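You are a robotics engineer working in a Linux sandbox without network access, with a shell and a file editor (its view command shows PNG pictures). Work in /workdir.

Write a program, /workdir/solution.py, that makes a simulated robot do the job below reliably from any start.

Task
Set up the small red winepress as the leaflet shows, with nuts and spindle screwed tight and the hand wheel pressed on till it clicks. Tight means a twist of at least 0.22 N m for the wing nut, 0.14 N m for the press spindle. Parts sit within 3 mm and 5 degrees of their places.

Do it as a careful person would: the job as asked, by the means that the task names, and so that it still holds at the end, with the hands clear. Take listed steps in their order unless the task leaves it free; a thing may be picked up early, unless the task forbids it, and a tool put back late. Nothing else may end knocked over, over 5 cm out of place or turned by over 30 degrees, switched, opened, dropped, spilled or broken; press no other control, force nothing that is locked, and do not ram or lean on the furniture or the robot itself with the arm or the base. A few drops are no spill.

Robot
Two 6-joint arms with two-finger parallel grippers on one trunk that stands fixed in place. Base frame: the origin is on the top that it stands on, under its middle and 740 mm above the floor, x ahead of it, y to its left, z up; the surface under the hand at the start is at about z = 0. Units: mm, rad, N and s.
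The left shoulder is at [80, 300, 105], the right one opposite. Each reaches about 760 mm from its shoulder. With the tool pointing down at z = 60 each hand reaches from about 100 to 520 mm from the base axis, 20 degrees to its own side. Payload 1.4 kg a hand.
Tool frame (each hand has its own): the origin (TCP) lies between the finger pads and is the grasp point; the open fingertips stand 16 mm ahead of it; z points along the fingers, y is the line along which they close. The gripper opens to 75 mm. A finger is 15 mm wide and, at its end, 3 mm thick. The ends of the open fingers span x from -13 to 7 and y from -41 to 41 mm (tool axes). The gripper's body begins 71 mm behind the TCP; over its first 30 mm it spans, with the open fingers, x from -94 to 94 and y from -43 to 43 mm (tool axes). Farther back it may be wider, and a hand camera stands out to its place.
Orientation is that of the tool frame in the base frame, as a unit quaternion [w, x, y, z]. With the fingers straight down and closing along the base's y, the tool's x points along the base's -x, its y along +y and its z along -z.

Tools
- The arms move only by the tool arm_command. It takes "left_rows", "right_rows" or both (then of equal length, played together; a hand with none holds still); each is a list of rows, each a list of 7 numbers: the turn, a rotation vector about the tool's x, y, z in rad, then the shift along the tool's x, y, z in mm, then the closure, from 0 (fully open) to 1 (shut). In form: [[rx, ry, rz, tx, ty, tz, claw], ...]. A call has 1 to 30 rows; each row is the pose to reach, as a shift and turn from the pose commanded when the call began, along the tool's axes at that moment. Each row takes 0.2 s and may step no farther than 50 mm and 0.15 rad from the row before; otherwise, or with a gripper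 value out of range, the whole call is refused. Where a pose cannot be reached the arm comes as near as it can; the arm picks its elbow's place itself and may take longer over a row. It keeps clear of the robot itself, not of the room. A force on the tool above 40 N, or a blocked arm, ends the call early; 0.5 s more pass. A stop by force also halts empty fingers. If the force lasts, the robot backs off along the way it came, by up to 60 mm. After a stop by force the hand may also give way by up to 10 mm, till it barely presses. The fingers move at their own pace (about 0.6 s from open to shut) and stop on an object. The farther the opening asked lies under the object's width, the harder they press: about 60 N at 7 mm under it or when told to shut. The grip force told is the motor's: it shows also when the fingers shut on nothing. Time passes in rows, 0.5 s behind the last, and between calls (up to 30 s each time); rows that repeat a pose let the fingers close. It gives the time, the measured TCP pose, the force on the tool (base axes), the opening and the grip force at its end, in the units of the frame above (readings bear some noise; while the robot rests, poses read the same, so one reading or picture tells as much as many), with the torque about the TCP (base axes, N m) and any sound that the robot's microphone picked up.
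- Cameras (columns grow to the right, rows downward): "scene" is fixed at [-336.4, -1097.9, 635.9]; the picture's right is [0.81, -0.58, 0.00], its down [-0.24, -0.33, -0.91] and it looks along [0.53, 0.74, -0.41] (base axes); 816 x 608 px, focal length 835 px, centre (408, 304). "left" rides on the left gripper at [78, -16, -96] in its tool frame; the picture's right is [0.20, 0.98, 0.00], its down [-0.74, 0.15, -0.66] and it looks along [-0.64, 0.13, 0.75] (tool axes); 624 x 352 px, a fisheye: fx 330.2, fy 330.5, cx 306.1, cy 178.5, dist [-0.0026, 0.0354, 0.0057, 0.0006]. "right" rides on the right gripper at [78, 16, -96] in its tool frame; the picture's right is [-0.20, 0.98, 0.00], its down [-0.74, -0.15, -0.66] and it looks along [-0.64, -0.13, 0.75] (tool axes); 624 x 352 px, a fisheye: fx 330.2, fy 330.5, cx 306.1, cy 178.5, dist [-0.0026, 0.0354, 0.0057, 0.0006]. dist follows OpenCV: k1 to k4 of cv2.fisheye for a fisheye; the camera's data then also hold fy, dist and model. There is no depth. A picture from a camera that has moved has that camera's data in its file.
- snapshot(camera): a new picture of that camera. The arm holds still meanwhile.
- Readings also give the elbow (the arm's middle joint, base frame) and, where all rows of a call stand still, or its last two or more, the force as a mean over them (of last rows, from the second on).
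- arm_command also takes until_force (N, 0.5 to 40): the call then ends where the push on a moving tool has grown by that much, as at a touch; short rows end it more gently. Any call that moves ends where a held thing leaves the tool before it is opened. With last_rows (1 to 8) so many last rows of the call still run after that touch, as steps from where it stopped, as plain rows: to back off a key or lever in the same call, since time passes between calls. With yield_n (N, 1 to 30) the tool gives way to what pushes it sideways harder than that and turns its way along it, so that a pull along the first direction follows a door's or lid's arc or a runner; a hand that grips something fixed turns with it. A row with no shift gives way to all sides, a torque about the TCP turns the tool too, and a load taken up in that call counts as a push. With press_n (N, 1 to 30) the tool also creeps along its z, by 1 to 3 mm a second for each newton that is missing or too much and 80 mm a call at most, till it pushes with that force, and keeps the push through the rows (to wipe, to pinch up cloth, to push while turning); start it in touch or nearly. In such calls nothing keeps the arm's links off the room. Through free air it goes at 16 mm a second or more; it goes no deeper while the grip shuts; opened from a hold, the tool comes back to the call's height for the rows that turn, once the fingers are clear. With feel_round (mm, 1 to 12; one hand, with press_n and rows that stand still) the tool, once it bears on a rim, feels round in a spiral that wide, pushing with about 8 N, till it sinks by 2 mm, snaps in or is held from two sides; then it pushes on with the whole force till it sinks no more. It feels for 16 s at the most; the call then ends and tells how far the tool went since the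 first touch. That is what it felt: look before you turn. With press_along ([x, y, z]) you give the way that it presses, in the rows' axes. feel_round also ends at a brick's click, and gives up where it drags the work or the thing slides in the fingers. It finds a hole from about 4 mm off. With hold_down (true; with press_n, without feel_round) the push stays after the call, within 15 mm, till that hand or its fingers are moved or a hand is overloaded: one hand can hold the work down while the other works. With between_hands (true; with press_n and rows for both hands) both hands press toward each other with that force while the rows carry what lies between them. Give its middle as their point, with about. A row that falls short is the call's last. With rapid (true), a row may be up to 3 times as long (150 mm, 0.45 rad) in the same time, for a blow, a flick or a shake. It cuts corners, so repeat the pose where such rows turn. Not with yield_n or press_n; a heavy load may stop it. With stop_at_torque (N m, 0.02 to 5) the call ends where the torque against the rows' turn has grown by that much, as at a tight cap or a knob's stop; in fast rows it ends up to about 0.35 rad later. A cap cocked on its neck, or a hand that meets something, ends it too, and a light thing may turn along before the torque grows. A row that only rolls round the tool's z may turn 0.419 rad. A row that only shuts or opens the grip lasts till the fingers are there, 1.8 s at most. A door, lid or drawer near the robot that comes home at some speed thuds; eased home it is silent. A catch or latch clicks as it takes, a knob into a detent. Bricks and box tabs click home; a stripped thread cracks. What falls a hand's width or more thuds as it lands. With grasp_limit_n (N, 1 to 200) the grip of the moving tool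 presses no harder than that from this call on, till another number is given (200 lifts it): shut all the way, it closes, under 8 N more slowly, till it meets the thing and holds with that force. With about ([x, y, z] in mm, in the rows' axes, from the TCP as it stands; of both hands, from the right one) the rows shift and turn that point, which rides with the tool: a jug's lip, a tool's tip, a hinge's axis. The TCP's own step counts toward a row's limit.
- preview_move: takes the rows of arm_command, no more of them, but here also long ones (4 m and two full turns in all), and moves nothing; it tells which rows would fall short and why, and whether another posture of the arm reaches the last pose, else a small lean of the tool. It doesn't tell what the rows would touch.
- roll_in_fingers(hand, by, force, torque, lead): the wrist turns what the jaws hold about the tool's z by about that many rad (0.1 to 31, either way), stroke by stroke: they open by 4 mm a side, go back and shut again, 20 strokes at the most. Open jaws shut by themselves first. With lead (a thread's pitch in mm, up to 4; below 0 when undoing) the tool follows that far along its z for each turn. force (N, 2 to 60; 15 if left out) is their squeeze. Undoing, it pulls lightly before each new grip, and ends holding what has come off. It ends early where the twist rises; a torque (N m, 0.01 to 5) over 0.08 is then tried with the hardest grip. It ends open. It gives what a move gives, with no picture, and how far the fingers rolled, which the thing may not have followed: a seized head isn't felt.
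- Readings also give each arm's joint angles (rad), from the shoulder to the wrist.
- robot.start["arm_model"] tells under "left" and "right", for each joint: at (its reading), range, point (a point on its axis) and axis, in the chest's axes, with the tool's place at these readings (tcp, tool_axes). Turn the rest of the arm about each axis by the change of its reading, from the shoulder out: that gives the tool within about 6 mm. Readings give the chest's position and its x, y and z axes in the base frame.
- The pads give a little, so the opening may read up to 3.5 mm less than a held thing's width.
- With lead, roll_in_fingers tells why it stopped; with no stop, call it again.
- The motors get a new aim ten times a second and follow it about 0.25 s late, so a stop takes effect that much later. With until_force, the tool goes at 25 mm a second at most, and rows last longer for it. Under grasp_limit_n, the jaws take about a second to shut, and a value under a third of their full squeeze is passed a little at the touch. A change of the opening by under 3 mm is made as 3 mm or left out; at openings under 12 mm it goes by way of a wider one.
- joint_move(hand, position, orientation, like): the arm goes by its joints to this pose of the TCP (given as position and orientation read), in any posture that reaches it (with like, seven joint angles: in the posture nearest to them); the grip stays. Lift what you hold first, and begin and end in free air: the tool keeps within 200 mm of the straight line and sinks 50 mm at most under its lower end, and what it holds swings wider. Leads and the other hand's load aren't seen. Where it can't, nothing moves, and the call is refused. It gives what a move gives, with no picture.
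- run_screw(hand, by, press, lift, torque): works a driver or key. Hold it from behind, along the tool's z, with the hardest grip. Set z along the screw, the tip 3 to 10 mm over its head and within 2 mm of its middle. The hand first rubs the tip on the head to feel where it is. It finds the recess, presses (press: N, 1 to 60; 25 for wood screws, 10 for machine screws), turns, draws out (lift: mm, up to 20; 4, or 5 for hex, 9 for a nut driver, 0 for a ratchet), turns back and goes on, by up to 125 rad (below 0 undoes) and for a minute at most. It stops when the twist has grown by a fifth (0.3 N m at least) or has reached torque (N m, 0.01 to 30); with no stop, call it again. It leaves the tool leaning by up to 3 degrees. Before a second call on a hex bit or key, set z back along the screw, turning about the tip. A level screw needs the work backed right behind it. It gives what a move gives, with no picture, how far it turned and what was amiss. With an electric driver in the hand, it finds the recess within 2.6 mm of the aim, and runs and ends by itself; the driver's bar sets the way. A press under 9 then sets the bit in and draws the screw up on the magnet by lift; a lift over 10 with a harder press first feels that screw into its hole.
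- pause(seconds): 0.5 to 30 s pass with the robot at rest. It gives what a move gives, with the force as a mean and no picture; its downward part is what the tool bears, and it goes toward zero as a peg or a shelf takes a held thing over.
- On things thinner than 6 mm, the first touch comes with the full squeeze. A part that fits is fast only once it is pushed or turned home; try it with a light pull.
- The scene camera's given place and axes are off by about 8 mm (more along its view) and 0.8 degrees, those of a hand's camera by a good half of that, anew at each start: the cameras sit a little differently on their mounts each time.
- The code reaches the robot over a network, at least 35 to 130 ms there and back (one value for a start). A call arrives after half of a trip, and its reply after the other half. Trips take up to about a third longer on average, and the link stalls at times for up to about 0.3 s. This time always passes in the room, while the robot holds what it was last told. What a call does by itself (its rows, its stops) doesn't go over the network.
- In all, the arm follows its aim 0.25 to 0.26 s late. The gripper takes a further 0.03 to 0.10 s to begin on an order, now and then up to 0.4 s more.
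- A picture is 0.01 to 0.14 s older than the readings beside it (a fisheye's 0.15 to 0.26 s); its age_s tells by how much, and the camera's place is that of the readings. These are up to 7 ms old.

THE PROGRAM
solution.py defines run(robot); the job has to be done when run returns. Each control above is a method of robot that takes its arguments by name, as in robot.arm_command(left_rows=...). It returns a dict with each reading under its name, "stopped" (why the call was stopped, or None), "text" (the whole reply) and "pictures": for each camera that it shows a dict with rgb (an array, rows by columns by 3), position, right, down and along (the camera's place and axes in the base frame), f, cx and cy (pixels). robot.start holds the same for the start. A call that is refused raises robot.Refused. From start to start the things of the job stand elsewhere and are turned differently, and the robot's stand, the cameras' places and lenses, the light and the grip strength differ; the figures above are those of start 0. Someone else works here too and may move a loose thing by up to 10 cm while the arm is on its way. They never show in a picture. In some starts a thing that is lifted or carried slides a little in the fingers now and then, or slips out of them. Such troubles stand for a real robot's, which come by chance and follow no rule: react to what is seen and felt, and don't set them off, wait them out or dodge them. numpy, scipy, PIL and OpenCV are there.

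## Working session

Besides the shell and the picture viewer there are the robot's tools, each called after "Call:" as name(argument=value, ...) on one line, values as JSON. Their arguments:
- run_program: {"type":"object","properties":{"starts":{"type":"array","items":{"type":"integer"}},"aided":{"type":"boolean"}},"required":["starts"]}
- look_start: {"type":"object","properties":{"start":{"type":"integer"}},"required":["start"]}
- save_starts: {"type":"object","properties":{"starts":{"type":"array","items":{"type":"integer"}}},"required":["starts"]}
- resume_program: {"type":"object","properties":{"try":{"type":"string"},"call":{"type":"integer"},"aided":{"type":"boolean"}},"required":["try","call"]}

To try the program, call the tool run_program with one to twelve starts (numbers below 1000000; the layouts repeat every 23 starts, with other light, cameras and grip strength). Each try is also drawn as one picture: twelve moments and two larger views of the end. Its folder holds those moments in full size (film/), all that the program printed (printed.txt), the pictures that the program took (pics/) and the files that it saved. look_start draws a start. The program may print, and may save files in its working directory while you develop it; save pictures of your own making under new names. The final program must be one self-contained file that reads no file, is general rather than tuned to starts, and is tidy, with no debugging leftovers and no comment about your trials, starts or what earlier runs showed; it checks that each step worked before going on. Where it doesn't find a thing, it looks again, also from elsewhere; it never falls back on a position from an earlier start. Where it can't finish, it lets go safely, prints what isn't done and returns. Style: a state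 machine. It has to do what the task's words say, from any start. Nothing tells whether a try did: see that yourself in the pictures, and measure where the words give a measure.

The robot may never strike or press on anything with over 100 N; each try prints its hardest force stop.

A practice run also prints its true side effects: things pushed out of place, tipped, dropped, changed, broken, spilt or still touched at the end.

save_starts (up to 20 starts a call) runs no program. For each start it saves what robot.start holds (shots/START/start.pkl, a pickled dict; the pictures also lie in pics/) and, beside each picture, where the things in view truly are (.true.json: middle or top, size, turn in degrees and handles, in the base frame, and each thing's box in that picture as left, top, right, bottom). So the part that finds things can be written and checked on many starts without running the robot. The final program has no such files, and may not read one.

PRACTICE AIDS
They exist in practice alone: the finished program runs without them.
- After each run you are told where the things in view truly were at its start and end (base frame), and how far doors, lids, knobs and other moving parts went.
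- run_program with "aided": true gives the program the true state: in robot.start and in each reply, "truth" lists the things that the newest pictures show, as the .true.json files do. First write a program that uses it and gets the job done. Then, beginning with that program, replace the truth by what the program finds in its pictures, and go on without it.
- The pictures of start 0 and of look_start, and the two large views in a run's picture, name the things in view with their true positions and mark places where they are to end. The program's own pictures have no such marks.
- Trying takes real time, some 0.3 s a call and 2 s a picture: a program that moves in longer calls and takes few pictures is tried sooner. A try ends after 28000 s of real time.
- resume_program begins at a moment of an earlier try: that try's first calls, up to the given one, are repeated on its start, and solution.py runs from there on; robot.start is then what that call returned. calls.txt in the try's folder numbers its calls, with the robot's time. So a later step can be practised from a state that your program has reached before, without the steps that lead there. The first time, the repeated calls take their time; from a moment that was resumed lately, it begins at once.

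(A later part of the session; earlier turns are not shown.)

```bash
cd /workdir; cat src/70_scene.py src/50_search.py
```

```text
# ---------------------------------------------------------------------------
# The scene: both arms and all things, kept up to date from pictures
# ---------------------------------------------------------------------------

# Postures of the left arm (mirrored for the right) whose pictures cover its side of the table.
SURVEY = np.array([
    [1.3, -0.15, 1.5, 1.4, 0.7, -1.9], [1.1, 0.2, 1.35, 1.3, 0.95, -1.85], [1.05, -0.35, 1.85, 1.4, 0.95, -1.85],
    [0.05, -0.1, 1.55, 1.25, 0.8, -1.8], [-0.35, 0.1, 1.25, 1.3, 0.45, -1.8], [-0.2, -0.4, 1.55, 1.45, 0, 0],
    [-0.35, -0.2, 1.55, 1.45, -0.8, 1.85], [0.25, -0.1, 1.65, 1.3, -0.85, 1.8], [-0.3, -0.55, 1.85, 1.45, -0.9, 1.8]])
SURVEY_OPENINGS = (75, 15, 45, 15, 15, 75, 15, 30, 15)
PARK = np.array([0.6, -0.5, 1.6, 1.35, 0, 0])
FINDING_ORDER = ("press", "ring", "hoop", "yoke", "rack", "block", "plunger", "wheel", "beaker", "parcel", "spindle", "nut")
ON_TABLE = np.array([1, 1, 0.02, 2e-4, 2e-4, 0.02])
USUAL_SUPPORT = {"parcel": 0.35, "spindle": 0.56, "beaker": 0.63, "nut": 0.66}
CONVINCING, DOUBTFUL = 0.62, 0.45
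COARSE_TO_FINE = ((12, 5), (8, 2.5), (4, 1.3), (3, 0.8))


def mirrored(q, side):
    return q * [side, 1, 1, 1, side, side]


class Sighting:
    """A shape that is fixed to a frame, as one picture shows it."""

    def __init__(self, picture, frame, shape, screens, reach, offset=np.eye(4)):
        self.picture, self.frame, self.offset = picture, frame, offset
        self.edges = Edges(picture, shape, self.pose, screens, reach)

    @property
    def pose(self):
        return inv(self.picture.eye.pose) @ self.frame.pose @ self.offset

    def term(self, blur):
        T, G = self.frame.relative(self.picture.eye)
        return (adjoint(inv(self.offset)) @ G, *self.edges.pull(T @ self.offset, blur))


class Scene:
    def __init__(self, robot):
        self.belief = Belief()
        self.arms = [Arm(robot, self.belief, hand) for hand in ("left", "right")]
        counts = dict.fromkeys(SHAPES, 1) | {"stave": 8, "nut": 2}
        self.things = [Thing(self.belief, kind) for kind, count in counts.items() for _ in range(count)]
        self.press, self.bench, self.searching = self.one("press"), None, False
        for stave, place in zip(self.all("stave"), RACK_PLACES):
            stave.put(place, [0.4, 0.4, 0.1, 0.002, 0.002, 0.01], self.one("rack"))

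    def all(self, kind):
        return [thing for thing in self.things if thing.kind == kind]

    def one(self, kind):
        return self.all(kind)[0]

    def fit(self, sightings, schedule):
        """Updates the belief from the sightings that `sightings(reach)` makes, coarse to fine."""
        def rounds():
            for reach, blur in schedule:
                seen = [sighting for sighting in sightings(reach) if sighting.edges.count > 3]
                for _ in range(3):
                    yield [sighting.term(blur) for sighting in seen]
        self.belief.update(rounds())

    def sightings(self, pictures, things, reach):
        known = [thing for thing in self.things if thing.known]
        poses = np.array([thing.pose for thing in known])
        for picture in pictures:
            seen = inv(picture.eye.pose) @ poses
            middles = np.array([apply(T, thing.shape.middle) for T, thing in zip(seen, known)])
            cones = np.arcsin(np.minimum(1, [thing.shape.radius for thing in known] / norm(middles)))
            for k, thing in enumerate(known):
                if thing in things and angle_between(middles[k], UP) < 1.0 + cones[k]:
                    near = np.flatnonzero(angle_between(middles, middles[k]) < cones + cones[k])
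                    screens = [apply(seen[j], known[j].shape.triangles) for j in near if j != k]
                    yield Sighting(picture, thing, thing.shape, [picture.gripper] + screens, reach)

    def finger_sightings(self, pictures, reach):
        for picture, side in itertools.product(pictures, (1, -1)):
            others = np.r_[GRIPPER_BODY.triangles, THICK_FINGERS[-side].triangles - [0, side * picture.opening / 2, 0]]
            screens = [apply(inv(picture.eye.local.value), others)]
            yield Sighting(picture, picture.eye.parent, FINGERS[side], screens, reach, shift(y=side * picture.opening / 2))

    def survey(self):
        """Takes pictures from above with both hands. Each keeps the arm's slack at its moment."""
        for arm in self.arms:
            arm.fix_aim()
            part = np.linspace(0, 1, 9)[1:]
            lean = turn(2, arm.q[0]) @ turn(1, -0.55 * part) @ turn(2, -arm.q[0])
            lift = shift(z=(270 - arm.pose[2, 3]) * part) @ about(arm.pose[:3, 3], lean) @ arm.pose
            arm.follow(np.r_[arm.tool.joints_for(lift), [mirrored(PARK, arm.side)]])
        pictures = []
        for arm in self.arms:
            for q, opening in zip(mirrored(SURVEY, arm.side), SURVEY_OPENINGS):
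                arm.claw = 1 - opening / FULL_OPENING
                arm.follow(np.linspace(arm.q, q, 30))
                tool = Tool(arm.tool.parent, arm.side, arm.tool.errors, self.belief.add(np.zeros(6), SLACK), arm.q)
                pictures.append(arm.snapshot(Frame(self.belief, tool, arm.eye.local)))
            arm.follow(np.linspace(arm.q, mirrored(PARK, arm.side), 30))
        return pictures

    def find_mount(self, arm, pictures):
        """Tries the camera all round its given place, and keeps the place from which the fingers fit best."""
        seen = list(self.finger_sightings([picture for picture in pictures if picture.wood is arm.wood], 30))
        moves = shift(*lattice(span(8, 1), span(8, 1), span(12, 2)).T)
        scores = sum(sighting.edges.agreement(inv(moves) @ sighting.pose, 2).sum(1) for sighting in seen)
        arm.eye.local.value = arm.eye.local.value @ moves[scores.argmax()]

    def calibrate(self, pictures):
        """Finds the arms' errors from the fingers, from shared features and from the table's plane."""
        for arm in self.arms:
            self.find_mount(arm, pictures)
        self.fit(lambda reach: self.finger_sightings(pictures, reach), COARSE_TO_FINE[1:])
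        for picture in pictures:
            picture.place_gripper()
        features = {picture: picture.features() for picture in pictures}
        overlaps = [Overlap(a, b, features) for a, b in itertools.combinations(pictures, 2)]
        overlaps = [overlap for overlap in overlaps if overlap.rays.shape[1] >= 8]
        self.belief.update([overlap.term(blur) for overlap in overlaps] for blur in (30, 20, 12, 8, 5, 3, 2, 1, 1))
        table = table_plane(pictures)
        for arm in self.arms:
            arm.tool.parent.local.value = inv(table) @ arm.tool.parent.pose
        ahead = level_grid((120, -150), (500, 150), 10).reshape(-1, 3)
        for arm in self.arms:
            own = [(picture, apply(inv(picture.eye.pose), ahead)) for picture in pictures if picture.wood is arm.wood]
            seen = [picture.tints_at(points[picture.shows(points, [picture.gripper])]) for picture, points in own]
            arm.wood[:] = np.median(np.concatenate(seen), 0)
        return overlaps

    def take_stock(self):
        """Surveys the table, calibrates both arms and finds the things."""
        lasting = len(self.belief.unknowns)
        pictures = self.survey()
        overlaps = self.calibrate(pictures)
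        top = TopView(pictures, AREA)
        self.bench = Bench(top)
        sheet = find_leaflet(np.concatenate([overlap.points() for overlap in overlaps]))
        if sheet is not None:
            self.one("leaflet").put(sheet, ON_TABLE * [2, 2, 1, 1, 1, 0.5])
        for kind in FINDING_ORDER:
            for thing in self.all(kind):
                self.locate(thing, top, RESTS[kind][:1], 0.15)
        self.fit(lambda reach: self.sightings(pictures, self.parts(), reach), COARSE_TO_FINE[2:])
        self.belief.drop_after(lasting)

    def parts(self):
        return [thing for thing in self.things if thing.known and thing.kind != "leaflet"]

    def support(self, picture, thing):
        """How well the picture bears out a thing's outline, against what is usual; 0 if it hardly shows it."""
        for sighting in self.sightings([picture], [thing], 3):
            if sighting.edges.count > 12:
                return sighting.edges.agreement(sighting.pose, 0.9).mean() / USUAL_SUPPORT.get(thing.kind, 0.72)
        return 0.0

    def examine(self, arm, thing, doubt, frame=None, instead=None, slides=()):
        """Fits the scene to a new picture and tells how well it bears the thing out.

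        The fit is tried with the thing as it was, shifted by `doubt`, at `instead` and lower by each of the `slides`;
        if none of these convinces, also with the arm farther off. A thing that no fit finds is left as it was.
        """
        picture, eye = arm.snapshot(), arm.eye.pose[:3, 3]
        near = [other for other in self.parts() if other is thing or norm(other.middle - eye) < 200 + other.shape.radius]
        before, slid = self.belief.save(), [shift(z=-slide) @ thing.pose for slide in slides]

        def attempt(scale, handicap, pose=None, wide=False):
            self.belief.restore(before)
            if pose is not None:
                thing.local.value = thing.local.value @ inv(thing.pose) @ pose
            thing.loosen(scale * doubt, frame)
            self.belief.loosen(arm.tool.slack, 3 * SLACK * wide)
            thing.root.loosen(3 * ON_TABLE * (wide and thing.root is not thing))
            self.fit(lambda reach: self.sightings([picture], near, reach), ((26, 10),) * wide + COARSE_TO_FINE)
            support = self.support(picture, thing)
            return support - handicap, support, self.belief.save()

        outcomes = [attempt(0.1, 0), attempt(1, 0.1)] + ([] if instead is None else [attempt(0.3, -0.03, instead)])
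        outcomes += [attempt(0.5, 0.07, pose) for pose in slid]
        if max(outcome[1] for outcome in outcomes) < CONVINCING + 0.15:
            outcomes += [attempt(0.1, 0.1, instead, True), attempt(2.5, 0.15, None, True)]
        _, support, state = max(outcomes, key=lambda outcome: outcome[0])
        self.belief.restore(state if support > DOUBTFUL else before)
        if support <= DOUBTFUL:
            near = [other for other in near if other is not thing]
            self.fit(lambda reach: self.sightings([picture], near, reach), COARSE_TO_FINE)
        return support

    def locate(self, thing, top, rests, least_merit):
        """Looks for a thing wherever the table is free."""
        thing.found = False
        staves = [stave.local.value for stave in self.all("stave") if stave.parent is thing and stave.found]
        shape = make_rack(staves) if thing.kind == "rack" else thing.shape
        grid = top.grid + 4 * UP
        allowed = self.bench.inset(grid) > (-70 if thing.missed_at else -30)
        allowed &= np.minimum(self.distance(grid, 10), STAND.distance(grid)) > 3
        guesses = [Guess(thing.kind, shape, pose, top.pictures) for rest in rests
                   for pose in top.candidates(thing.kind, shape, *rest, allowed, 3 if shape.radius > 50 else 8)]
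        guesses = [guess for guess in guesses if self.distance(apply(guess.pose, shape.skin), 0).min() > -5]

        def merit(guess):
            return guess.merit - 0.08 * sum(norm(guess.middle - place) < 10 for place in thing.missed_at)

        best = max(guesses, key=merit, default=None)
        if best and merit(best) > least_merit:
            reverse = Guess(thing.kind, shape, about(best.middle, turn(2, np.pi)) @ best.pose, top.pictures)
            thing.put(max(best, reverse, key=merit).pose, 2 * ON_TABLE)
            self.bench.take_in(apply(thing.pose, shape.skin))

    def distance(self, points, enough, but=()):
        """The distance of points from the things, exact up to `enough`."""
        nearest = np.full(points.shape[:-1], float(enough))
        solids = [(thing.shape, thing.pose) for thing in self.things if thing.known and thing not in but]
        for shape, pose in solids:
            offsets = points - apply(pose, shape.middle)
            near = np.einsum("...i,...i", offsets, offsets) < (shape.radius + enough) ** 2
            if near.any():
                nearest[near] = np.minimum(nearest[near], shape.distance(apply(inv(pose), points[near])))
        return nearest
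# ---------------------------------------------------------------------------
# Finding the table and the things on it
# ---------------------------------------------------------------------------

AREA = np.array([[20.0, -760.0], [780.0, 860.0]])
CELL = 2.0
LYING = turn(0, np.pi / 2)
LYING_NUT = shift(z=8.4) @ LYING @ shift(z=-11)
TIPPED_NUT = shift(z=7.2) @ turn(0, 122 * DEG) @ shift(z=-11)

# The ways in which a thing can rest on the table, the usual one first, each with the turn after which
# it looks the same.
RESTS = {
    "press": [(np.eye(4), 2 * np.pi)],
    "ring": [(np.eye(4), np.pi / 4)],
    "hoop": [(np.eye(4), np.pi / 4)],
    "yoke": [(np.eye(4), np.pi)],
    "rack": [(np.eye(4), 2 * np.pi)],
    "block": [(np.eye(4), np.pi / 2)],
    "beaker": [(np.eye(4), 0)],
    "parcel": [(np.eye(4), 0)],
    "plunger": [(np.eye(4), 0)],
    "wheel": [(np.eye(4), 0)],
    "nut": [(LYING_NUT, 2 * np.pi), (np.eye(4), np.pi), (TIPPED_NUT, 2 * np.pi),
            (LYING_NUT @ turn(2, 20 * DEG), 2 * np.pi), (LYING_NUT @ turn(2, -20 * DEG), 2 * np.pi)],
    "spindle": [(shift(z=11.5) @ turn(0, 83 * DEG) @ shift(z=-39), 2 * np.pi)],
    "stave": [(np.eye(4), np.pi), (shift(z=6) @ turn(1, np.pi / 2) @ shift(z=-45), 2 * np.pi),
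              (shift(z=13) @ LYING @ shift(z=-45), 2 * np.pi)],
}

# The ways to lay a thing down, the best first. A nut that is laid with its wings level rolls over.
STEADY_RESTS = RESTS | {"nut": RESTS["nut"][1:]}

# Redness, yellowness and brightness against the table's wood, and how much they vary.
RED, BLACK, OAK = (0.8, -0.3, -0.5), (-0.29, -0.5, -0.72), (0.12, 0.2, -0.35)
TINTS = {
    "press": ((0.25, -0.05, -0.5), (0.3, 0.2, 0.4)), "hoop": (RED, (0.35, 0.25, 0.4)), "yoke": (RED, (0.35, 0.25, 0.4)),
    "ring": (BLACK, (0.15, 0.2, 0.3)), "wheel": (BLACK, (0.15, 0.2, 0.3)),
    "rack": (OAK, (0.12, 0.2, 0.3)), "plunger": (OAK, (0.12, 0.2, 0.3)), "stave": ((0.11, 0.23, -0.05), (0.06, 0.1, 0.25)),
    "block": ((-0.03, 0, 0), (0.1, 0.15, 0.2)), "parcel": ((-0.06, -0.03, 0.02), (0.08, 0.12, 0.12)),
    "beaker": ((-0.14, -0.24, -0.2), (0.12, 0.15, 0.2)), "nut": ((-0.03, 0.4, -0.1), (0.12, 0.18, 0.3)),
    "spindle": ((-0.22, -0.42, -0.25), (0.1, 0.16, 0.3)),
}


def tint_misfit(kind, tint, channels=3):
    usual, spread = TINTS[kind]
    return (((tint - usual) / spread)[..., :channels] ** 2).sum(-1)


def level_grid(low, high, step):
    x, y = (np.arange(a, b, step) for a, b in zip(low, high))
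    return np.stack(np.broadcast_arrays(x[:, None], y[None], 0.0), -1)


def table_plane(pictures):
    """The frame of the nearly level plane on which the pictures' textures agree best."""
    tile, heights = 10, span(40, 2)
    grid = level_grid((60, -700), (710, 800), 5)
    total, squares = np.zeros((2, len(heights)) + grid.shape[:2], np.float32)
    for picture in pictures:
        grey = np.float32(picture.rgb).sum(2)
        fine = cv2.GaussianBlur(grey, (0, 0), 1.0) - cv2.GaussianBlur(grey, (0, 0), 2.5)
        fine *= picture.open_pixels() / np.sqrt(cv2.GaussianBlur(fine ** 2, (0, 0), 5) + 9)
        into = inv(picture.eye.pose)
        under, level, over = (picture.project(apply(into, grid + z * UP)) for z in (-40, 0, 40))
        for k, u in enumerate(heights / 40):
            texture = sample(fine, level + u * (over - under) / 2 + u * u * ((over + under) / 2 - level))
            total[k] += texture
            squares[k] += texture ** 2
    rows, columns = np.array(grid.shape[:2]) // tile
    match = (total ** 2 - squares).reshape(len(heights), rows, tile, columns, tile).mean((2, 4))
    match = np.arcsinh(match.reshape(len(heights), -1))
    middles = grid.reshape(rows, tile, columns, tile, 3).mean((1, 3)).reshape(-1, 3) - [350, 0, -1]
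    plane = np.zeros(3)
    for steps in ((0.005, 0.003, 2), (0.001, 0.0006, 0.4)):
        planes = plane + lattice(span(12, 1), span(12, 1), span(12, 1)) * steps
        index = (planes @ middles.T - heights[0]) / 2
        scores = sum(np.interp(at, np.arange(len(heights)), m) for at, m in zip(index.T, match.T))
        plane = planes[scores.argmax()]
    return motion([350, 0, plane[2], plane[1], -plane[0], 0]) @ shift(x=-350)


def find_leaflet(points):
    """The pose of the leaning sheet on which the most features lie."""
    points = points[(points[:, 2] > 15) & (points[:, 0] < AREA[1, 0] - 40)]
    best, pose = 40, None
    for yaw in span(15, 0.5) * DEG:
        sheet = apply(inv(turn(2, yaw) @ LEAFLET_LEAN), points)
        for level in sheet[:40 * (len(sheet) // 40):len(sheet) // 40 or 1, 2]:
            across = np.sort(sheet[np.abs(sheet[:, 2] - level) < 2.5, 1])
            ends = np.searchsorted(across, across + 410)
            first = (ends - np.arange(len(ends))).argmax()
            if ends[first] - first > best:
                best, middle = ends[first] - first, np.percentile(across[first:ends[first]], [0.5, 99.5]).mean()
                pose = turn(2, yaw) @ shift(level / LEAFLET_LEAN[0, 2], middle)
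    return pose


class Bench:
    """The bare wood. Past its rim other things may stand, the taller the farther out."""

    def __init__(self, top):
        wood = np.uint8((np.abs(top.paint[..., :2]) < [0.22, 0.24]).all(-1))
        gains, cells = cv2.morphologyEx(wood, cv2.MORPH_OPEN, np.ones((9, 9))).ravel() - 0.3, top.grid.reshape(-1, 3)
        self.inward, self.rim = np.array([[1.0, 0]]), AREA[0, :1]
        for side in (90, -90, 180):
            normals = turn(2, (side + span(6, 0.5)) * DEG)[:, :2, 0]
            levels = (np.int32((cells[:, :2] @ normal + 1000) / CELL) for normal in normals)
            cut_off = np.cumsum([np.bincount(level, gains * (self.inset(cells) > 0), 1000) for level in levels], 1)
            k, level = np.unravel_index(cut_off.argmin(), cut_off.shape)
            self.inward, self.rim = np.r_[self.inward, [normals[k]]], np.r_[self.rim, (level + 1) * CELL - 1000]
        self.gaps = CELL * cv2.distanceTransform(cv2.medianBlur(wood, 7), cv2.DIST_L2, 3)

    def bare(self, points):
        """How far points are from anything that isn't the colour of wood."""
        cells = ((points[..., :2] - AREA[0]) / CELL).astype(int).clip(0, np.array(self.gaps.shape) - 1)
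        return self.gaps[cells[..., 0], cells[..., 1]]

    def take_in(self, points):
        """Moves the rim out past points at which a part was found."""
        self.rim = np.minimum(self.rim, (points[:, :2] @ self.inward.T).min(0))

    def inset(self, points):
        return (points[..., :2] @ self.inward.T - self.rim).min(-1)

    def height(self, points):
        return np.clip(-0.6 * (self.inset(points) + 15), 0, 130)


class TopView:
    """The pictures laid onto level planes, on which level edges keep their true shape."""

    MARGIN = 90

    def __init__(self, pictures, area):
        self.pictures, self.low = pictures, area[0]
        self.grid = level_grid(*area, CELL)
        self.masks = [picture.open_pixels() for picture in pictures]
        self.slices, self.paint = {}, self.tints(10)

    def layers(self, z):
        """Per picture: the window of cells that it shows, their colours and their weights."""
        for picture, mask in zip(self.pictures, self.masks):
            eye = picture.eye.pose
            into = inv(eye)
            coarse = self.grid[::8, ::8] + z * UP
            quality = ((eye[2, 3] - z) / norm(coarse - eye[:3, 3])).clip(0, 1)
            cells = np.argwhere((sample(mask, picture.project(apply(into, coarse))) > 0) & (quality > 0.5))
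            if not len(cells):
                continue
            window = tuple(slice(max(0, 8 * a - 8), 8 * b + 9) for a, b in zip(cells.min(0), cells.max(0)))
            points = self.grid[window] + z * UP
            uv = picture.project(apply(into, points))
            steep = ((eye[2, 3] - z) / norm(points - eye[:3, 3]) - 0.5).clip(0, 1)
            blur = max(0.3, 0.35 * CELL * picture.focal[0] / max(eye[2, 3] - z, 60))
            colours = sample(cv2.GaussianBlur(picture.rgb, (0, 0), blur), uv)
            yield picture, window, colours, np.float32(2 * steep * sample(mask, uv))

    def edges(self, z):
        if z not in self.slices:
            total = np.zeros((8,) + self.grid.shape[:2], np.float32)
            weights = np.full(self.grid.shape[:2], 0.1, np.float32)
            for _, window, colours, weight in self.layers(z):
                gx, gy, noise = colour_gradients(colours)
                for k, edge in enumerate(edge_maps(gy, gx, noise)):
                    total[k][window] += weight * edge
                weights[window] += weight
            spread = [cv2.GaussianBlur(cv2.dilate(edge / weights, np.ones((2, 2))), (0, 0), 0.7) for edge in total]
            self.slices[z] = [np.pad(np.int8(100 * (edge - cv2.blur(edge, (15, 15)))), self.MARGIN)
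                              for edge in spread]
        return self.slices[z]

    def tints(self, z):
        """Each cell's tint against the wood; far from any tint where no picture shows the cell."""
        total = np.zeros(self.grid.shape[:2] + (4,), np.float32) + [0.01, 0.01, 0.01, 1e-3]
        for picture, window, colours, weight in self.layers(z):
            total[window] += np.dstack([picture.against_wood(tints(colours)) * weight[..., None], weight])
        return np.float32(total[..., :3] / total[..., 3:])

    def candidates(self, kind, shape, rest, period, allowed, count):
        """The poses at which the shape's outline from above and its colour fit best."""
        far = turn(0, np.pi) @ shift(z=-3000) @ rest
        points, tangents, _ = outline(shape, far, 2 / 3000)
        chosen = np.linspace(0, len(points) - 1, min(len(points), 70)).astype(int)
        points, tangents = apply(rest, points[chosen]), tangents[chosen] @ rest[:3, :3].T
        levels = np.array([6, 11, 16, 22, 26, 33, 39, 48, 60, 66, 96, 167, 192])
        levels = levels[np.abs(points[:, 2:] - levels).argmin(1)]
        rows, columns = self.grid.shape[:2]
        skin = apply(rest, shape.skin[::8])
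        paint = np.exp(-tint_misfit(kind, self.paint, 2) / 2) * 20 * len(points) / len(skin)
        paint = np.pad(np.int16(paint), self.MARGIN)
        best, best_yaw = np.zeros((rows, columns), np.int16), np.zeros((rows, columns), np.float32)
        for yaw in np.linspace(0, period, int(period * norm(points[:, :2]).mean() / 2.5) + 2)[:-1]:
            score = np.zeros((rows, columns), np.int16)
            cells = np.rint(apply(turn(2, yaw), points)[:, :2] / CELL).astype(int) + self.MARGIN
            for (i, j), k, z in zip(cells, normal_index(apply(turn(2, yaw), tangents)), levels):
                score += self.edges(z)[k][i:i + rows, j:j + columns]
            for i, j in np.rint(apply(turn(2, yaw), skin)[:, :2] / CELL).astype(int) + self.MARGIN:
                score += paint[i:i + rows, j:j + columns]
            best_yaw[score > best] = yaw
            np.maximum(best, score, out=best)
        poses, best = [], best * allowed
        for _ in range(count):
            i, j = np.unravel_index(best.argmax(), best.shape)
            poses.append(shift(*self.grid[i, j] - [1, 1, 0]) @ turn(2, best_yaw[i, j]) @ rest)
            best[max(0, i - 6):i + 7, max(0, j - 6):j + 7] = 0
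        return poses


class Guess:
    """A shape at a pose on the table, fitted to the pictures that show it best and judged by all that show it."""

    def __init__(self, kind, shape, pose, pictures):
        self.kind, self.shape, self.pose = kind, shape, pose
        self.into = {picture: inv(picture.eye.pose) for picture in pictures}
        best = pictures = [edges.picture for edges in self.outlines(pictures, 1)]
        for reach, blur in ((6, 2.5), (4, 1.2), (3, 0.8)):
            found = [edges for edges in self.outlines(best, reach) if edges.share > 0.4]
            found = sorted(found, key=lambda edges: -edges.count)[:5]
            best = [edges.picture for edges in found]
            for _ in range(3 if found else 0):
                self.slide(found, blur)
        found, self.support, self.tint = self.outlines(pictures, 3), 0.0, np.zeros(3)
        if best and found:
            blur = 0.7 + shape.radius / 220
            agreement = np.concatenate([edges.agreement(self.seen_in(edges.picture), blur) for edges in found])
            self.support = agreement.sum() / (len(agreement) + 10)
            self.tint = np.median([self.tint_in(picture) for picture in best], 0)

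    @property
    def middle(self):
        return apply(self.pose, self.shape.middle)

    @property
    def merit(self):
        return self.support - 0.02 * tint_misfit(self.kind, self.tint)

    def seen_in(self, picture):
        return self.into[picture] @ self.pose

    def outlines(self, pictures, reach):
        found = (Edges(picture, self.shape, self.seen_in(picture), [picture.gripper], reach) for picture in pictures)
        return [edges for edges in found if edges.count > 8]

    def slide(self, found, blur):
        frame = shift(*self.middle)
        ways = adjoint(inv(self.pose) @ frame)[:, [0, 1, 5]]
        H, g = map(sum, zip(*(edges.pull(self.seen_in(edges.picture), blur) for edges in found)))
        step = np.linalg.solve(ways.T @ H @ ways + np.diag([0.05, 0.05, 30]), ways.T @ g)
        self.pose = frame @ shift(*step[:2]) @ turn(2, step[2]) @ inv(frame) @ self.pose

    def tint_in(self, picture):
        T, ring = self.seen_in(picture), polygon(self.shape.radius + 8, 0, 40, self.middle[:2])
        own, around = (picture.tints_at(points[picture.shows(points, [apply(T, self.shape.triangles), picture.gripper])])
                       for points in (apply(T, self.shape.skin), apply(self.into[picture], ring)))
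        if not len(own) or not len(around):
            return np.zeros(3)
        return np.r_[picture.against_wood(np.median(own, 0))[:2], np.median(own[:, 2]) - np.median(around[:, 2])]
```

```bash
cd /workdir; cat src/85_hands.py
```

```text
# ---------------------------------------------------------------------------
# What one hand does: taking, fitting, screwing, pressing and letting go
# ---------------------------------------------------------------------------

MOVED_ON_TABLE = np.array([5, 5, 0.2, 0.002, 0.002, 0.1])
LEANING = np.array([0, 0, 0, 0.04, 0.04, 0])
IN_HAND = np.array([0.8, 0.25, 0.8, 0.006, 0.008, 0.01])
SLID_IN_HAND = np.array([1, 1, 4, 0.015, 0.015, 0.02])
SLIDES = (5, 10, 15, 20)
LET_GO = np.array([1, 1, 1, 0.015, 0.015, 0.025])
ON_THREAD = np.array([0.2, 0.2, 0.3, 0.003, 0.003, 0.03])
PLAY = np.array([0.3, 0.3, 0.05, 0.001, 0.001, 0.005])
ROW_STEP = np.array([1, 1, 1, 0.02, 0.02, 0.03, 0.4])
SPIRAL = [key(0, np.sqrt(k) * np.array([np.cos(2.4 * k), np.sin(2.4 * k)])) for k in range(10)]
SWING = 0.55
TABLE = types.SimpleNamespace(pose=np.eye(4))


def bearing(pose):
    return heading(pose[:3, 1]) - np.pi / 2


def convincing(thing):
    """The support that a picture has to give a thing; less for one that was found again after a miss."""
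    return CONVINCING * 0.8 ** len(thing.missed_at)


class Hand(Pilot):
    def __init__(self, scene, arm):
        super().__init__(scene, arm)
        self.hold = self.grasped = None
        self.tried = []

    def pinch(self, hold):
        return self.arm.pose @ inv(hold.pose) @ hold.pinch

    def move_to(self, pose, speed=8, free=True):
        self.arm.follow(within_limits(self.arm.straight(pose), 0.015), speed, free)

    def settle_at(self, pose, tolerance, point=ORIGIN, swing=1.0):
        """Works off what the friction has left between a point of the tool and where the pose wants it."""
        for _ in range(4):
            if norm((apply(self.arm.pose, point) - apply(pose, point)) * [1, 1, 0.5]) < tolerance:
                break
            self.arm.settle(within_limits(self.arm.tool.joints_for(pose), 0.015), point, swing)

    def try_posture(self, pose):
        """Travels to a pose. The posture is noted, so that a step that has to be redone is done differently."""
        self.tried.append(self.arm.tool.joints_for(pose))
        self.travel(self.tried[-1])

    def inspect(self, thing, doubt, instead=None, as_wanted=lambda: True):
        """Looks at a thing, also from elsewhere unless it shows as wanted, and tells whether it was seen."""
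        sights, seen = [], False
        while True:
            shown = self.scene.examine(self.arm, thing, doubt, instead=instead) > convincing(thing)
            if shown and as_wanted():
                return True
            sights.append(unit(thing.middle - self.arm.eye.pose[:3, 3]))
            seen, q = seen or shown, self.viewpoint(thing.middle, 190, 50, sights) if len(sights) < 3 else None
            if q is None:
                return seen
            self.travel(q)

    def look_round(self, point):
        """Pictures of the table round a point, from several sides."""
        pictures = []
        self.withdraw()
        self.arm.grip(FULL_OPENING)
        for pitch in (75, 60, 60):
            q = self.viewpoint(point, 290, pitch, [unit(point - picture.eye.pose[:3, 3]) for picture in pictures])
            if q is not None:
                self.travel(q)
                pictures.append(self.arm.still_picture())
        return pictures

    def look_everywhere(self):
        pictures = []
        for q, opening in zip(mirrored(SURVEY, self.arm.side), SURVEY_OPENINGS):
            if self.room(q[None], FULL_OPENING)[0] > WIDE - 6:
                self.arm.grip(opening)
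                self.travel(q)
                pictures.append(self.arm.still_picture())
        self.park()
        return pictures

    def approach(self, thing, twin, hold):
        """Goes down to a thing with open fingers, unless the pictures on the way show that it is gone."""
        arm = self.arm
        grasp = thing.pose @ twin @ hold.pose
        top = apply(thing.pose, thing.shape.ends.reshape(-1, 3))[:, 2].max()
        doubt, least = MOVED_ON_TABLE + LEANING * (thing.parent is not None), 0.77 * convincing(thing)
        arm.grip(hold.opening)
        self.try_posture(shift(z=top + 40 - grasp[2, 3]) @ grasp)
        if self.scene.examine(arm, thing, doubt) < least:
            return False
        self.move_to(shift(z=14) @ thing.pose @ twin @ hold.pose, 10)
        return self.scene.examine(arm, thing, doubt / 3) > least

    def take(self, thing, twin, hold):
        """Pinches a thing and lifts it, out of its seat the way it came; tells whether the pinch was good."""
        arm, part = self.arm, PARTS[thing.kind]
        pose, base = thing.pose @ twin, self.scene.one(part.base)
        lifts = part.entry[::-1, :3] @ base.pose[:3, :3].T if thing.parent is base else [part.lift * UP]
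        self.move_to(pose @ hold.pose, 5)
        self.settle_at(pose @ hold.pose, 1.6, FINGERTIP, 0.75)
        if hold.sink:
            rows = arm.tool.joints_for(descent(*-hold.sink * np.linspace(0, 1.5, 12).clip(0, 1)) @ pose @ hold.pose)
            arm.bear(rows, FINGERTIP, np.linspace(-1, 1.5, 12).clip(0), SWING * np.linspace(1, 0, 12))
        else:
            arm.relax()
        off = six_vector(inv(pose @ hold.pinch) @ self.pinch(hold))
        arm.grip(0, part.force)
        if not hold.fits(arm.opening):
            arm.grip(hold.opening)
            return False
        self.hold, arm.held, thing.missed_at = hold, thing, []
        thing.put(self.pinch(hold) @ inv(hold.pinch @ motion(off * [1, 0, 1, 0, 1, 0])), IN_HAND, arm.tool, self.pinch(hold))
        self.grasped = thing.local.value
        arm.friction.expect_load(part.weight, apply(thing.local.value, thing.shape.middle))
        for lifted in shift(*np.transpose(lifts)) @ arm.pose:
            self.move_to(lifted, 6)
        self.look_at_load()
        return True

    def has_load(self):
        return self.arm.opening > 2.5

    def look_at_load(self):
        if not self.has_load():
            raise Trouble(f"the {self.arm.held.kind} has slipped out of the fingers")
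        pinch = shift(*self.pinch(self.hold)[:3, 3])
        self.scene.examine(self.arm, self.arm.held, SLID_IN_HAND, pinch, self.arm.pose @ self.grasped, SLIDES)

    def tool_pose(self, pose):
        """Where the tool is when its load has this pose."""
        return pose @ inv(self.arm.held.local.value)

    def guide(self, berth, start, keys):
        """Aims the load from one key to the next; the soft arm yields to what it touches."""
        keys = np.r_[[start], keys]
        counts = (np.abs(np.diff(keys, axis=0)) / ROW_STEP).max(1).astype(int) + 1
        rows = [np.linspace(a, b, n + 1)[1:] for a, b, n in zip(keys, keys[1:], counts)]
        rows = np.concatenate(rows + [keys[-1:]] * 6)
        swings = SWING * np.minimum(1, np.arange(len(rows))[::-1] / 6)
        q = self.arm.tool.joints_for(self.tool_pose(berth.pose(rows)))
        self.arm.bear(q, self.arm.held.local.value[:3, 3], rows[:, 6], swings)

    def line_up(self, berth, place):
        thing = self.arm.held
        self.move_to(self.tool_pose(berth.pose(place)), 4)
        berth.base.loosen(PLAY)
        self.look_at_load()
        if not self.hold.fits(self.arm.opening):
            raise Trouble(f"the {thing.kind} has turned in the fingers")
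        self.settle_at(self.tool_pose(berth.pose(place)), 0.8, thing.local.value[:3, 3])

    def try_seat(self, berth, start, aim, allowance):
        """One try to get the load from `start` to where it is let go; its height may read high by `allowance`."""
        thing = self.arm.held
        part = PARTS[thing.kind]
        last = start + aim
        self.line_up(berth, last)
        if len(part.catch):
            self.guide(berth, last, part.catch + aim)
            if berth.offset(thing)[1] > part.caught + allowance:
                return False
            aim = key(0, berth.place(thing)[:2])
            last = part.catch[-1] + aim
        self.guide(berth, last, part.home + aim)
        aside, above, _ = berth.offset(thing)
        return above < part.deep and (part.stride > 0 or aside < 1.1)

    def insert(self, berth):
        """Carries the load to its seat and tries, aiming a little differently each time, till it is in."""
        arm, part = self.arm, PARTS[self.arm.held.kind]
        self.try_posture(self.tool_pose(berth.pose(part.entry[0])))
        self.look_at_load()
        for place in part.entry[1:-1]:
            self.move_to(self.tool_pose(berth.pose(place)), 6)
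        start = part.entry[-1]
        for tries, aim in enumerate(SPIRAL):
            if self.try_seat(berth, start, aim * part.stride, min(0.3 * tries, 1.2)):
                return
            arm.relax()
            height = berth.offset(arm.held)[1]
            start = key(max(start[2], height + 3))
            self.move_to(shift(z=start[2] - height) @ arm.pose, 4, False)
        for place in part.entry[-2::-1]:
            self.move_to(self.tool_pose(berth.pose(place)), 6)
        raise Trouble(f"the {arm.held.kind} doesn't go into its seat")

    def fall(self, spots):
        """How far above some spots on the table the load has to be let go, because the hand is in the way."""
        return (self.dip(self.tool_pose(spots), self.hold.opening) - 1).clip(0, 20)

    def set_down(self, spot):
        thing, over = self.arm.held, shift(z=self.fall(spot)) @ spot
        self.try_posture(self.tool_pose(shift(z=18) @ over))
        self.look_at_load()
        self.move_to(self.tool_pose(shift(z=4) @ over), 4, False)
        place = shift(*over[:3, 3])
        self.guide(Berth(TABLE, place, inv(place) @ over), key(4), [key(-1), key(-1, down=0.5)])
        self.let_go(None)
        thing.put(shift(*(thing.pose - spot)[:2, 3]) @ spot, ON_TABLE)

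    def let_go(self, parent):
        arm, thing = self.arm, self.arm.held
        arm.friction.expect_load(0.0)
        arm.relax()
        thing.put(thing.pose, LET_GO, parent)
        arm.held = None
        arm.grip(min(FULL_OPENING, arm.opening + 9))

    def drag(self, thing, hooked, pull):
        """Draws a thing over the table with the shut fingertips."""
        arm, before = self.arm, thing.middle
        arm.grip(0, 10)
        self.try_posture(shift(z=25) @ hooked)
        self.scene.examine(arm, thing, MOVED_ON_TABLE)
        hooked = shift(*(thing.middle - before)[:2]) @ hooked
        self.move_to(hooked, 5)
        self.settle_at(hooked, 2, FINGER_EDGE)
        self.move_to(shift(*pull + 8 * unit(pull)) @ hooked, 6, False)
        arm.relax()
        self.move_to(shift(*25 * UP - 6 * unit(pull)) @ arm.pose, 6, False)
        thing.put(shift(*pull) @ thing.pose, ON_TABLE)

    def press(self, wheel, thumb):
        """Presses two fingertips on the wheel's web, harder and harder, till it has clicked and sinks no more."""
        arm = self.arm
        arm.grip(THUMB_OPENING)
        self.travel(arm.tool.joints_for(shift(*apply(wheel.pose, (WEB_TOP + 14) * UP)) @ thumb))
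        self.scene.examine(arm, wheel, LET_GO)
        pose = shift(*apply(wheel.pose, WEB_TOP * UP)) @ thumb
        self.move_to(shift(z=8) @ pose, 4)
        self.settle_at(shift(z=8) @ pose, 1, FINGER_EDGE)
        self.move_to(shift(z=-2) @ pose, 3, False)
        rows, forces = np.tile(arm.tool.joints_for(shift(z=-2) @ pose), (5, 1)), np.zeros(5)
        for force in CLICK_FORCES:
            forces, height = np.linspace(forces[-1], force, 6)[1:], arm.pose[2, 3]
            arm.bear(rows, FINGER_EDGE, forces)
            if arm.clicked and force > 25 and height - arm.pose[2, 3] < 2 or norm((arm.pose - pose)[:2, 3]) > 8:
                break
        arm.bear(rows, FINGER_EDGE, np.linspace(forces[-1], 0, 5))
        self.move_to(shift(z=16) @ pose, 6, False)


class Screwing:
    """Turns a part on its thread, stroke by stroke, between the bearings `high` and `low`."""

    def __init__(self, thing, hand, grips, low, high):
        self.thing, self.hand, self.arm, self.thread = thing, hand, hand.arm, THREADS[thing.kind]
        self.grips, self.low, self.high = grips, low, high
        self.grip, self.strokes, self.snug, self.mark = None, 0, False, self.thread.tight

    axis = property(lambda self: shift(*self.thing.pose[:3, 3]))
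    bearing = property(lambda self: self.low + (bearing(self.arm.pose) - self.low + 0.6) % (2 * np.pi) - 0.6)

    def take_hold(self):
        """Goes back round the part with open fingers, and pinches it as far back as it allows."""
        arm, hand, thread = self.arm, self.hand, self.thread
        period = 2 * np.pi / len(thread.twins)
        yaw = heading(self.thing.pose[:, 0])
        starts = [self.high - (self.high - yaw - (pinch.azimuth - 90) * DEG) % period for pinch in thread.pinches]
        grip, start = int(np.argmax(starts)), max(starts)
        arm.grip(thread.opening)
        arm.fix_aim()
        if self.grip is None:
            hand.travel(arm.tool.joints_for(shift(z=20) @ self.axis @ turn(2, start) @ self.grips[grip]))
        else:
            part = np.linspace(0, 1, 12)[1:]
            way = turn(2, self.bearing + part * (start - self.bearing)) @ between(*self.grips[[self.grip, grip]], part)
            arm.follow(arm.tool.joints_for(self.axis @ way), 42)
        if self.grip is None or self.strokes % 3 == 0 or self.snug:
            hand.scene.examine(arm, self.thing, 3 * ON_THREAD)
        pose = self.axis @ turn(2, start) @ self.grips[grip]
        if norm((arm.pose - pose)[:3, 3]) > 5:
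            hand.move_to(pose, 5)
        hand.settle_at(pose, 2.2)
        arm.relax()
        arm.grip(0, thread.force)
        self.grip, self.strokes = grip, self.strokes + 1
        if not max(0.5, thread.pinches[grip].width - 6) < arm.opening < thread.pinches[grip].width + 4:
            raise Trouble(f"the fingers closed to {arm.opening:.0f} mm on the {self.thing.kind}")
        self.held_at, self.held = self.bearing, (arm.pose, self.thing.pose)

    def screwed(self, angles):
        """The motion of the part when it is turned on from where it was pinched."""
        origin = self.held[1][:3, 3]
        return shift(z=-angles * self.thread.lead / (2 * np.pi)) @ about(origin, turn(2, -angles))

    def postures(self, angles):
        return self.arm.tool.joints_for(self.screwed(angles) @ self.held[0])

    def turn_through(self, rows, **options):
        try:
            self.arm.send(self.arm.lead_for(np.r_[rows, rows[-1:]]), **options)
        finally:
            self.thing.put(self.screwed(self.held_at - self.bearing) @ self.held[1], ON_THREAD, self.thing.parent)

    def run_down(self):
        """A whole stroke, unless the part comes snug on the way."""
        rows = paced(self.postures(np.linspace(0, self.held_at - self.low, 30)), 33)
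        try:
            self.turn_through(rows, stop_at_torque=self.thread.snug)
        except Trouble:
            if "torque" not in str(self.arm.reply["stopped"]):
                raise
            self.snug = True
        self.snug |= self.arm.twist > self.thread.snug

    def tighten(self):
        """Turns on in small steps, and tells whether the twist has reached its mark.

        The mark has a reserve over the twist that is asked for, part of which is given up if the grip keeps slipping.
        """
        arm, opening, twists = self.arm, self.arm.opening, [0.0]
        for angle in np.arange(self.held_at - self.bearing, self.held_at - self.low + 0.05, 4 * DEG)[1:]:
            self.turn_through(self.postures(angle - np.array([2, 0]) * DEG))
            twists.append(arm.twist)
            if twists[-1] > self.mark * (1 if twists[-2] > 0.7 * self.mark else 1.5):
                return True
            if abs(arm.opening - opening) > 2:
                break
        if len(twists) > 1:
            self.snug = max(twists) > 0.6 * self.thread.snug
        if max(twists) > 0.7 * self.mark:
            self.mark = max(0.94 * self.mark, 0.8 * self.thread.tight)
        return False

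    def let_go(self):
        self.arm.relax()
        self.arm.grip(self.thread.opening)
        self.arm.fix_aim()
        self.hand.withdraw()
```

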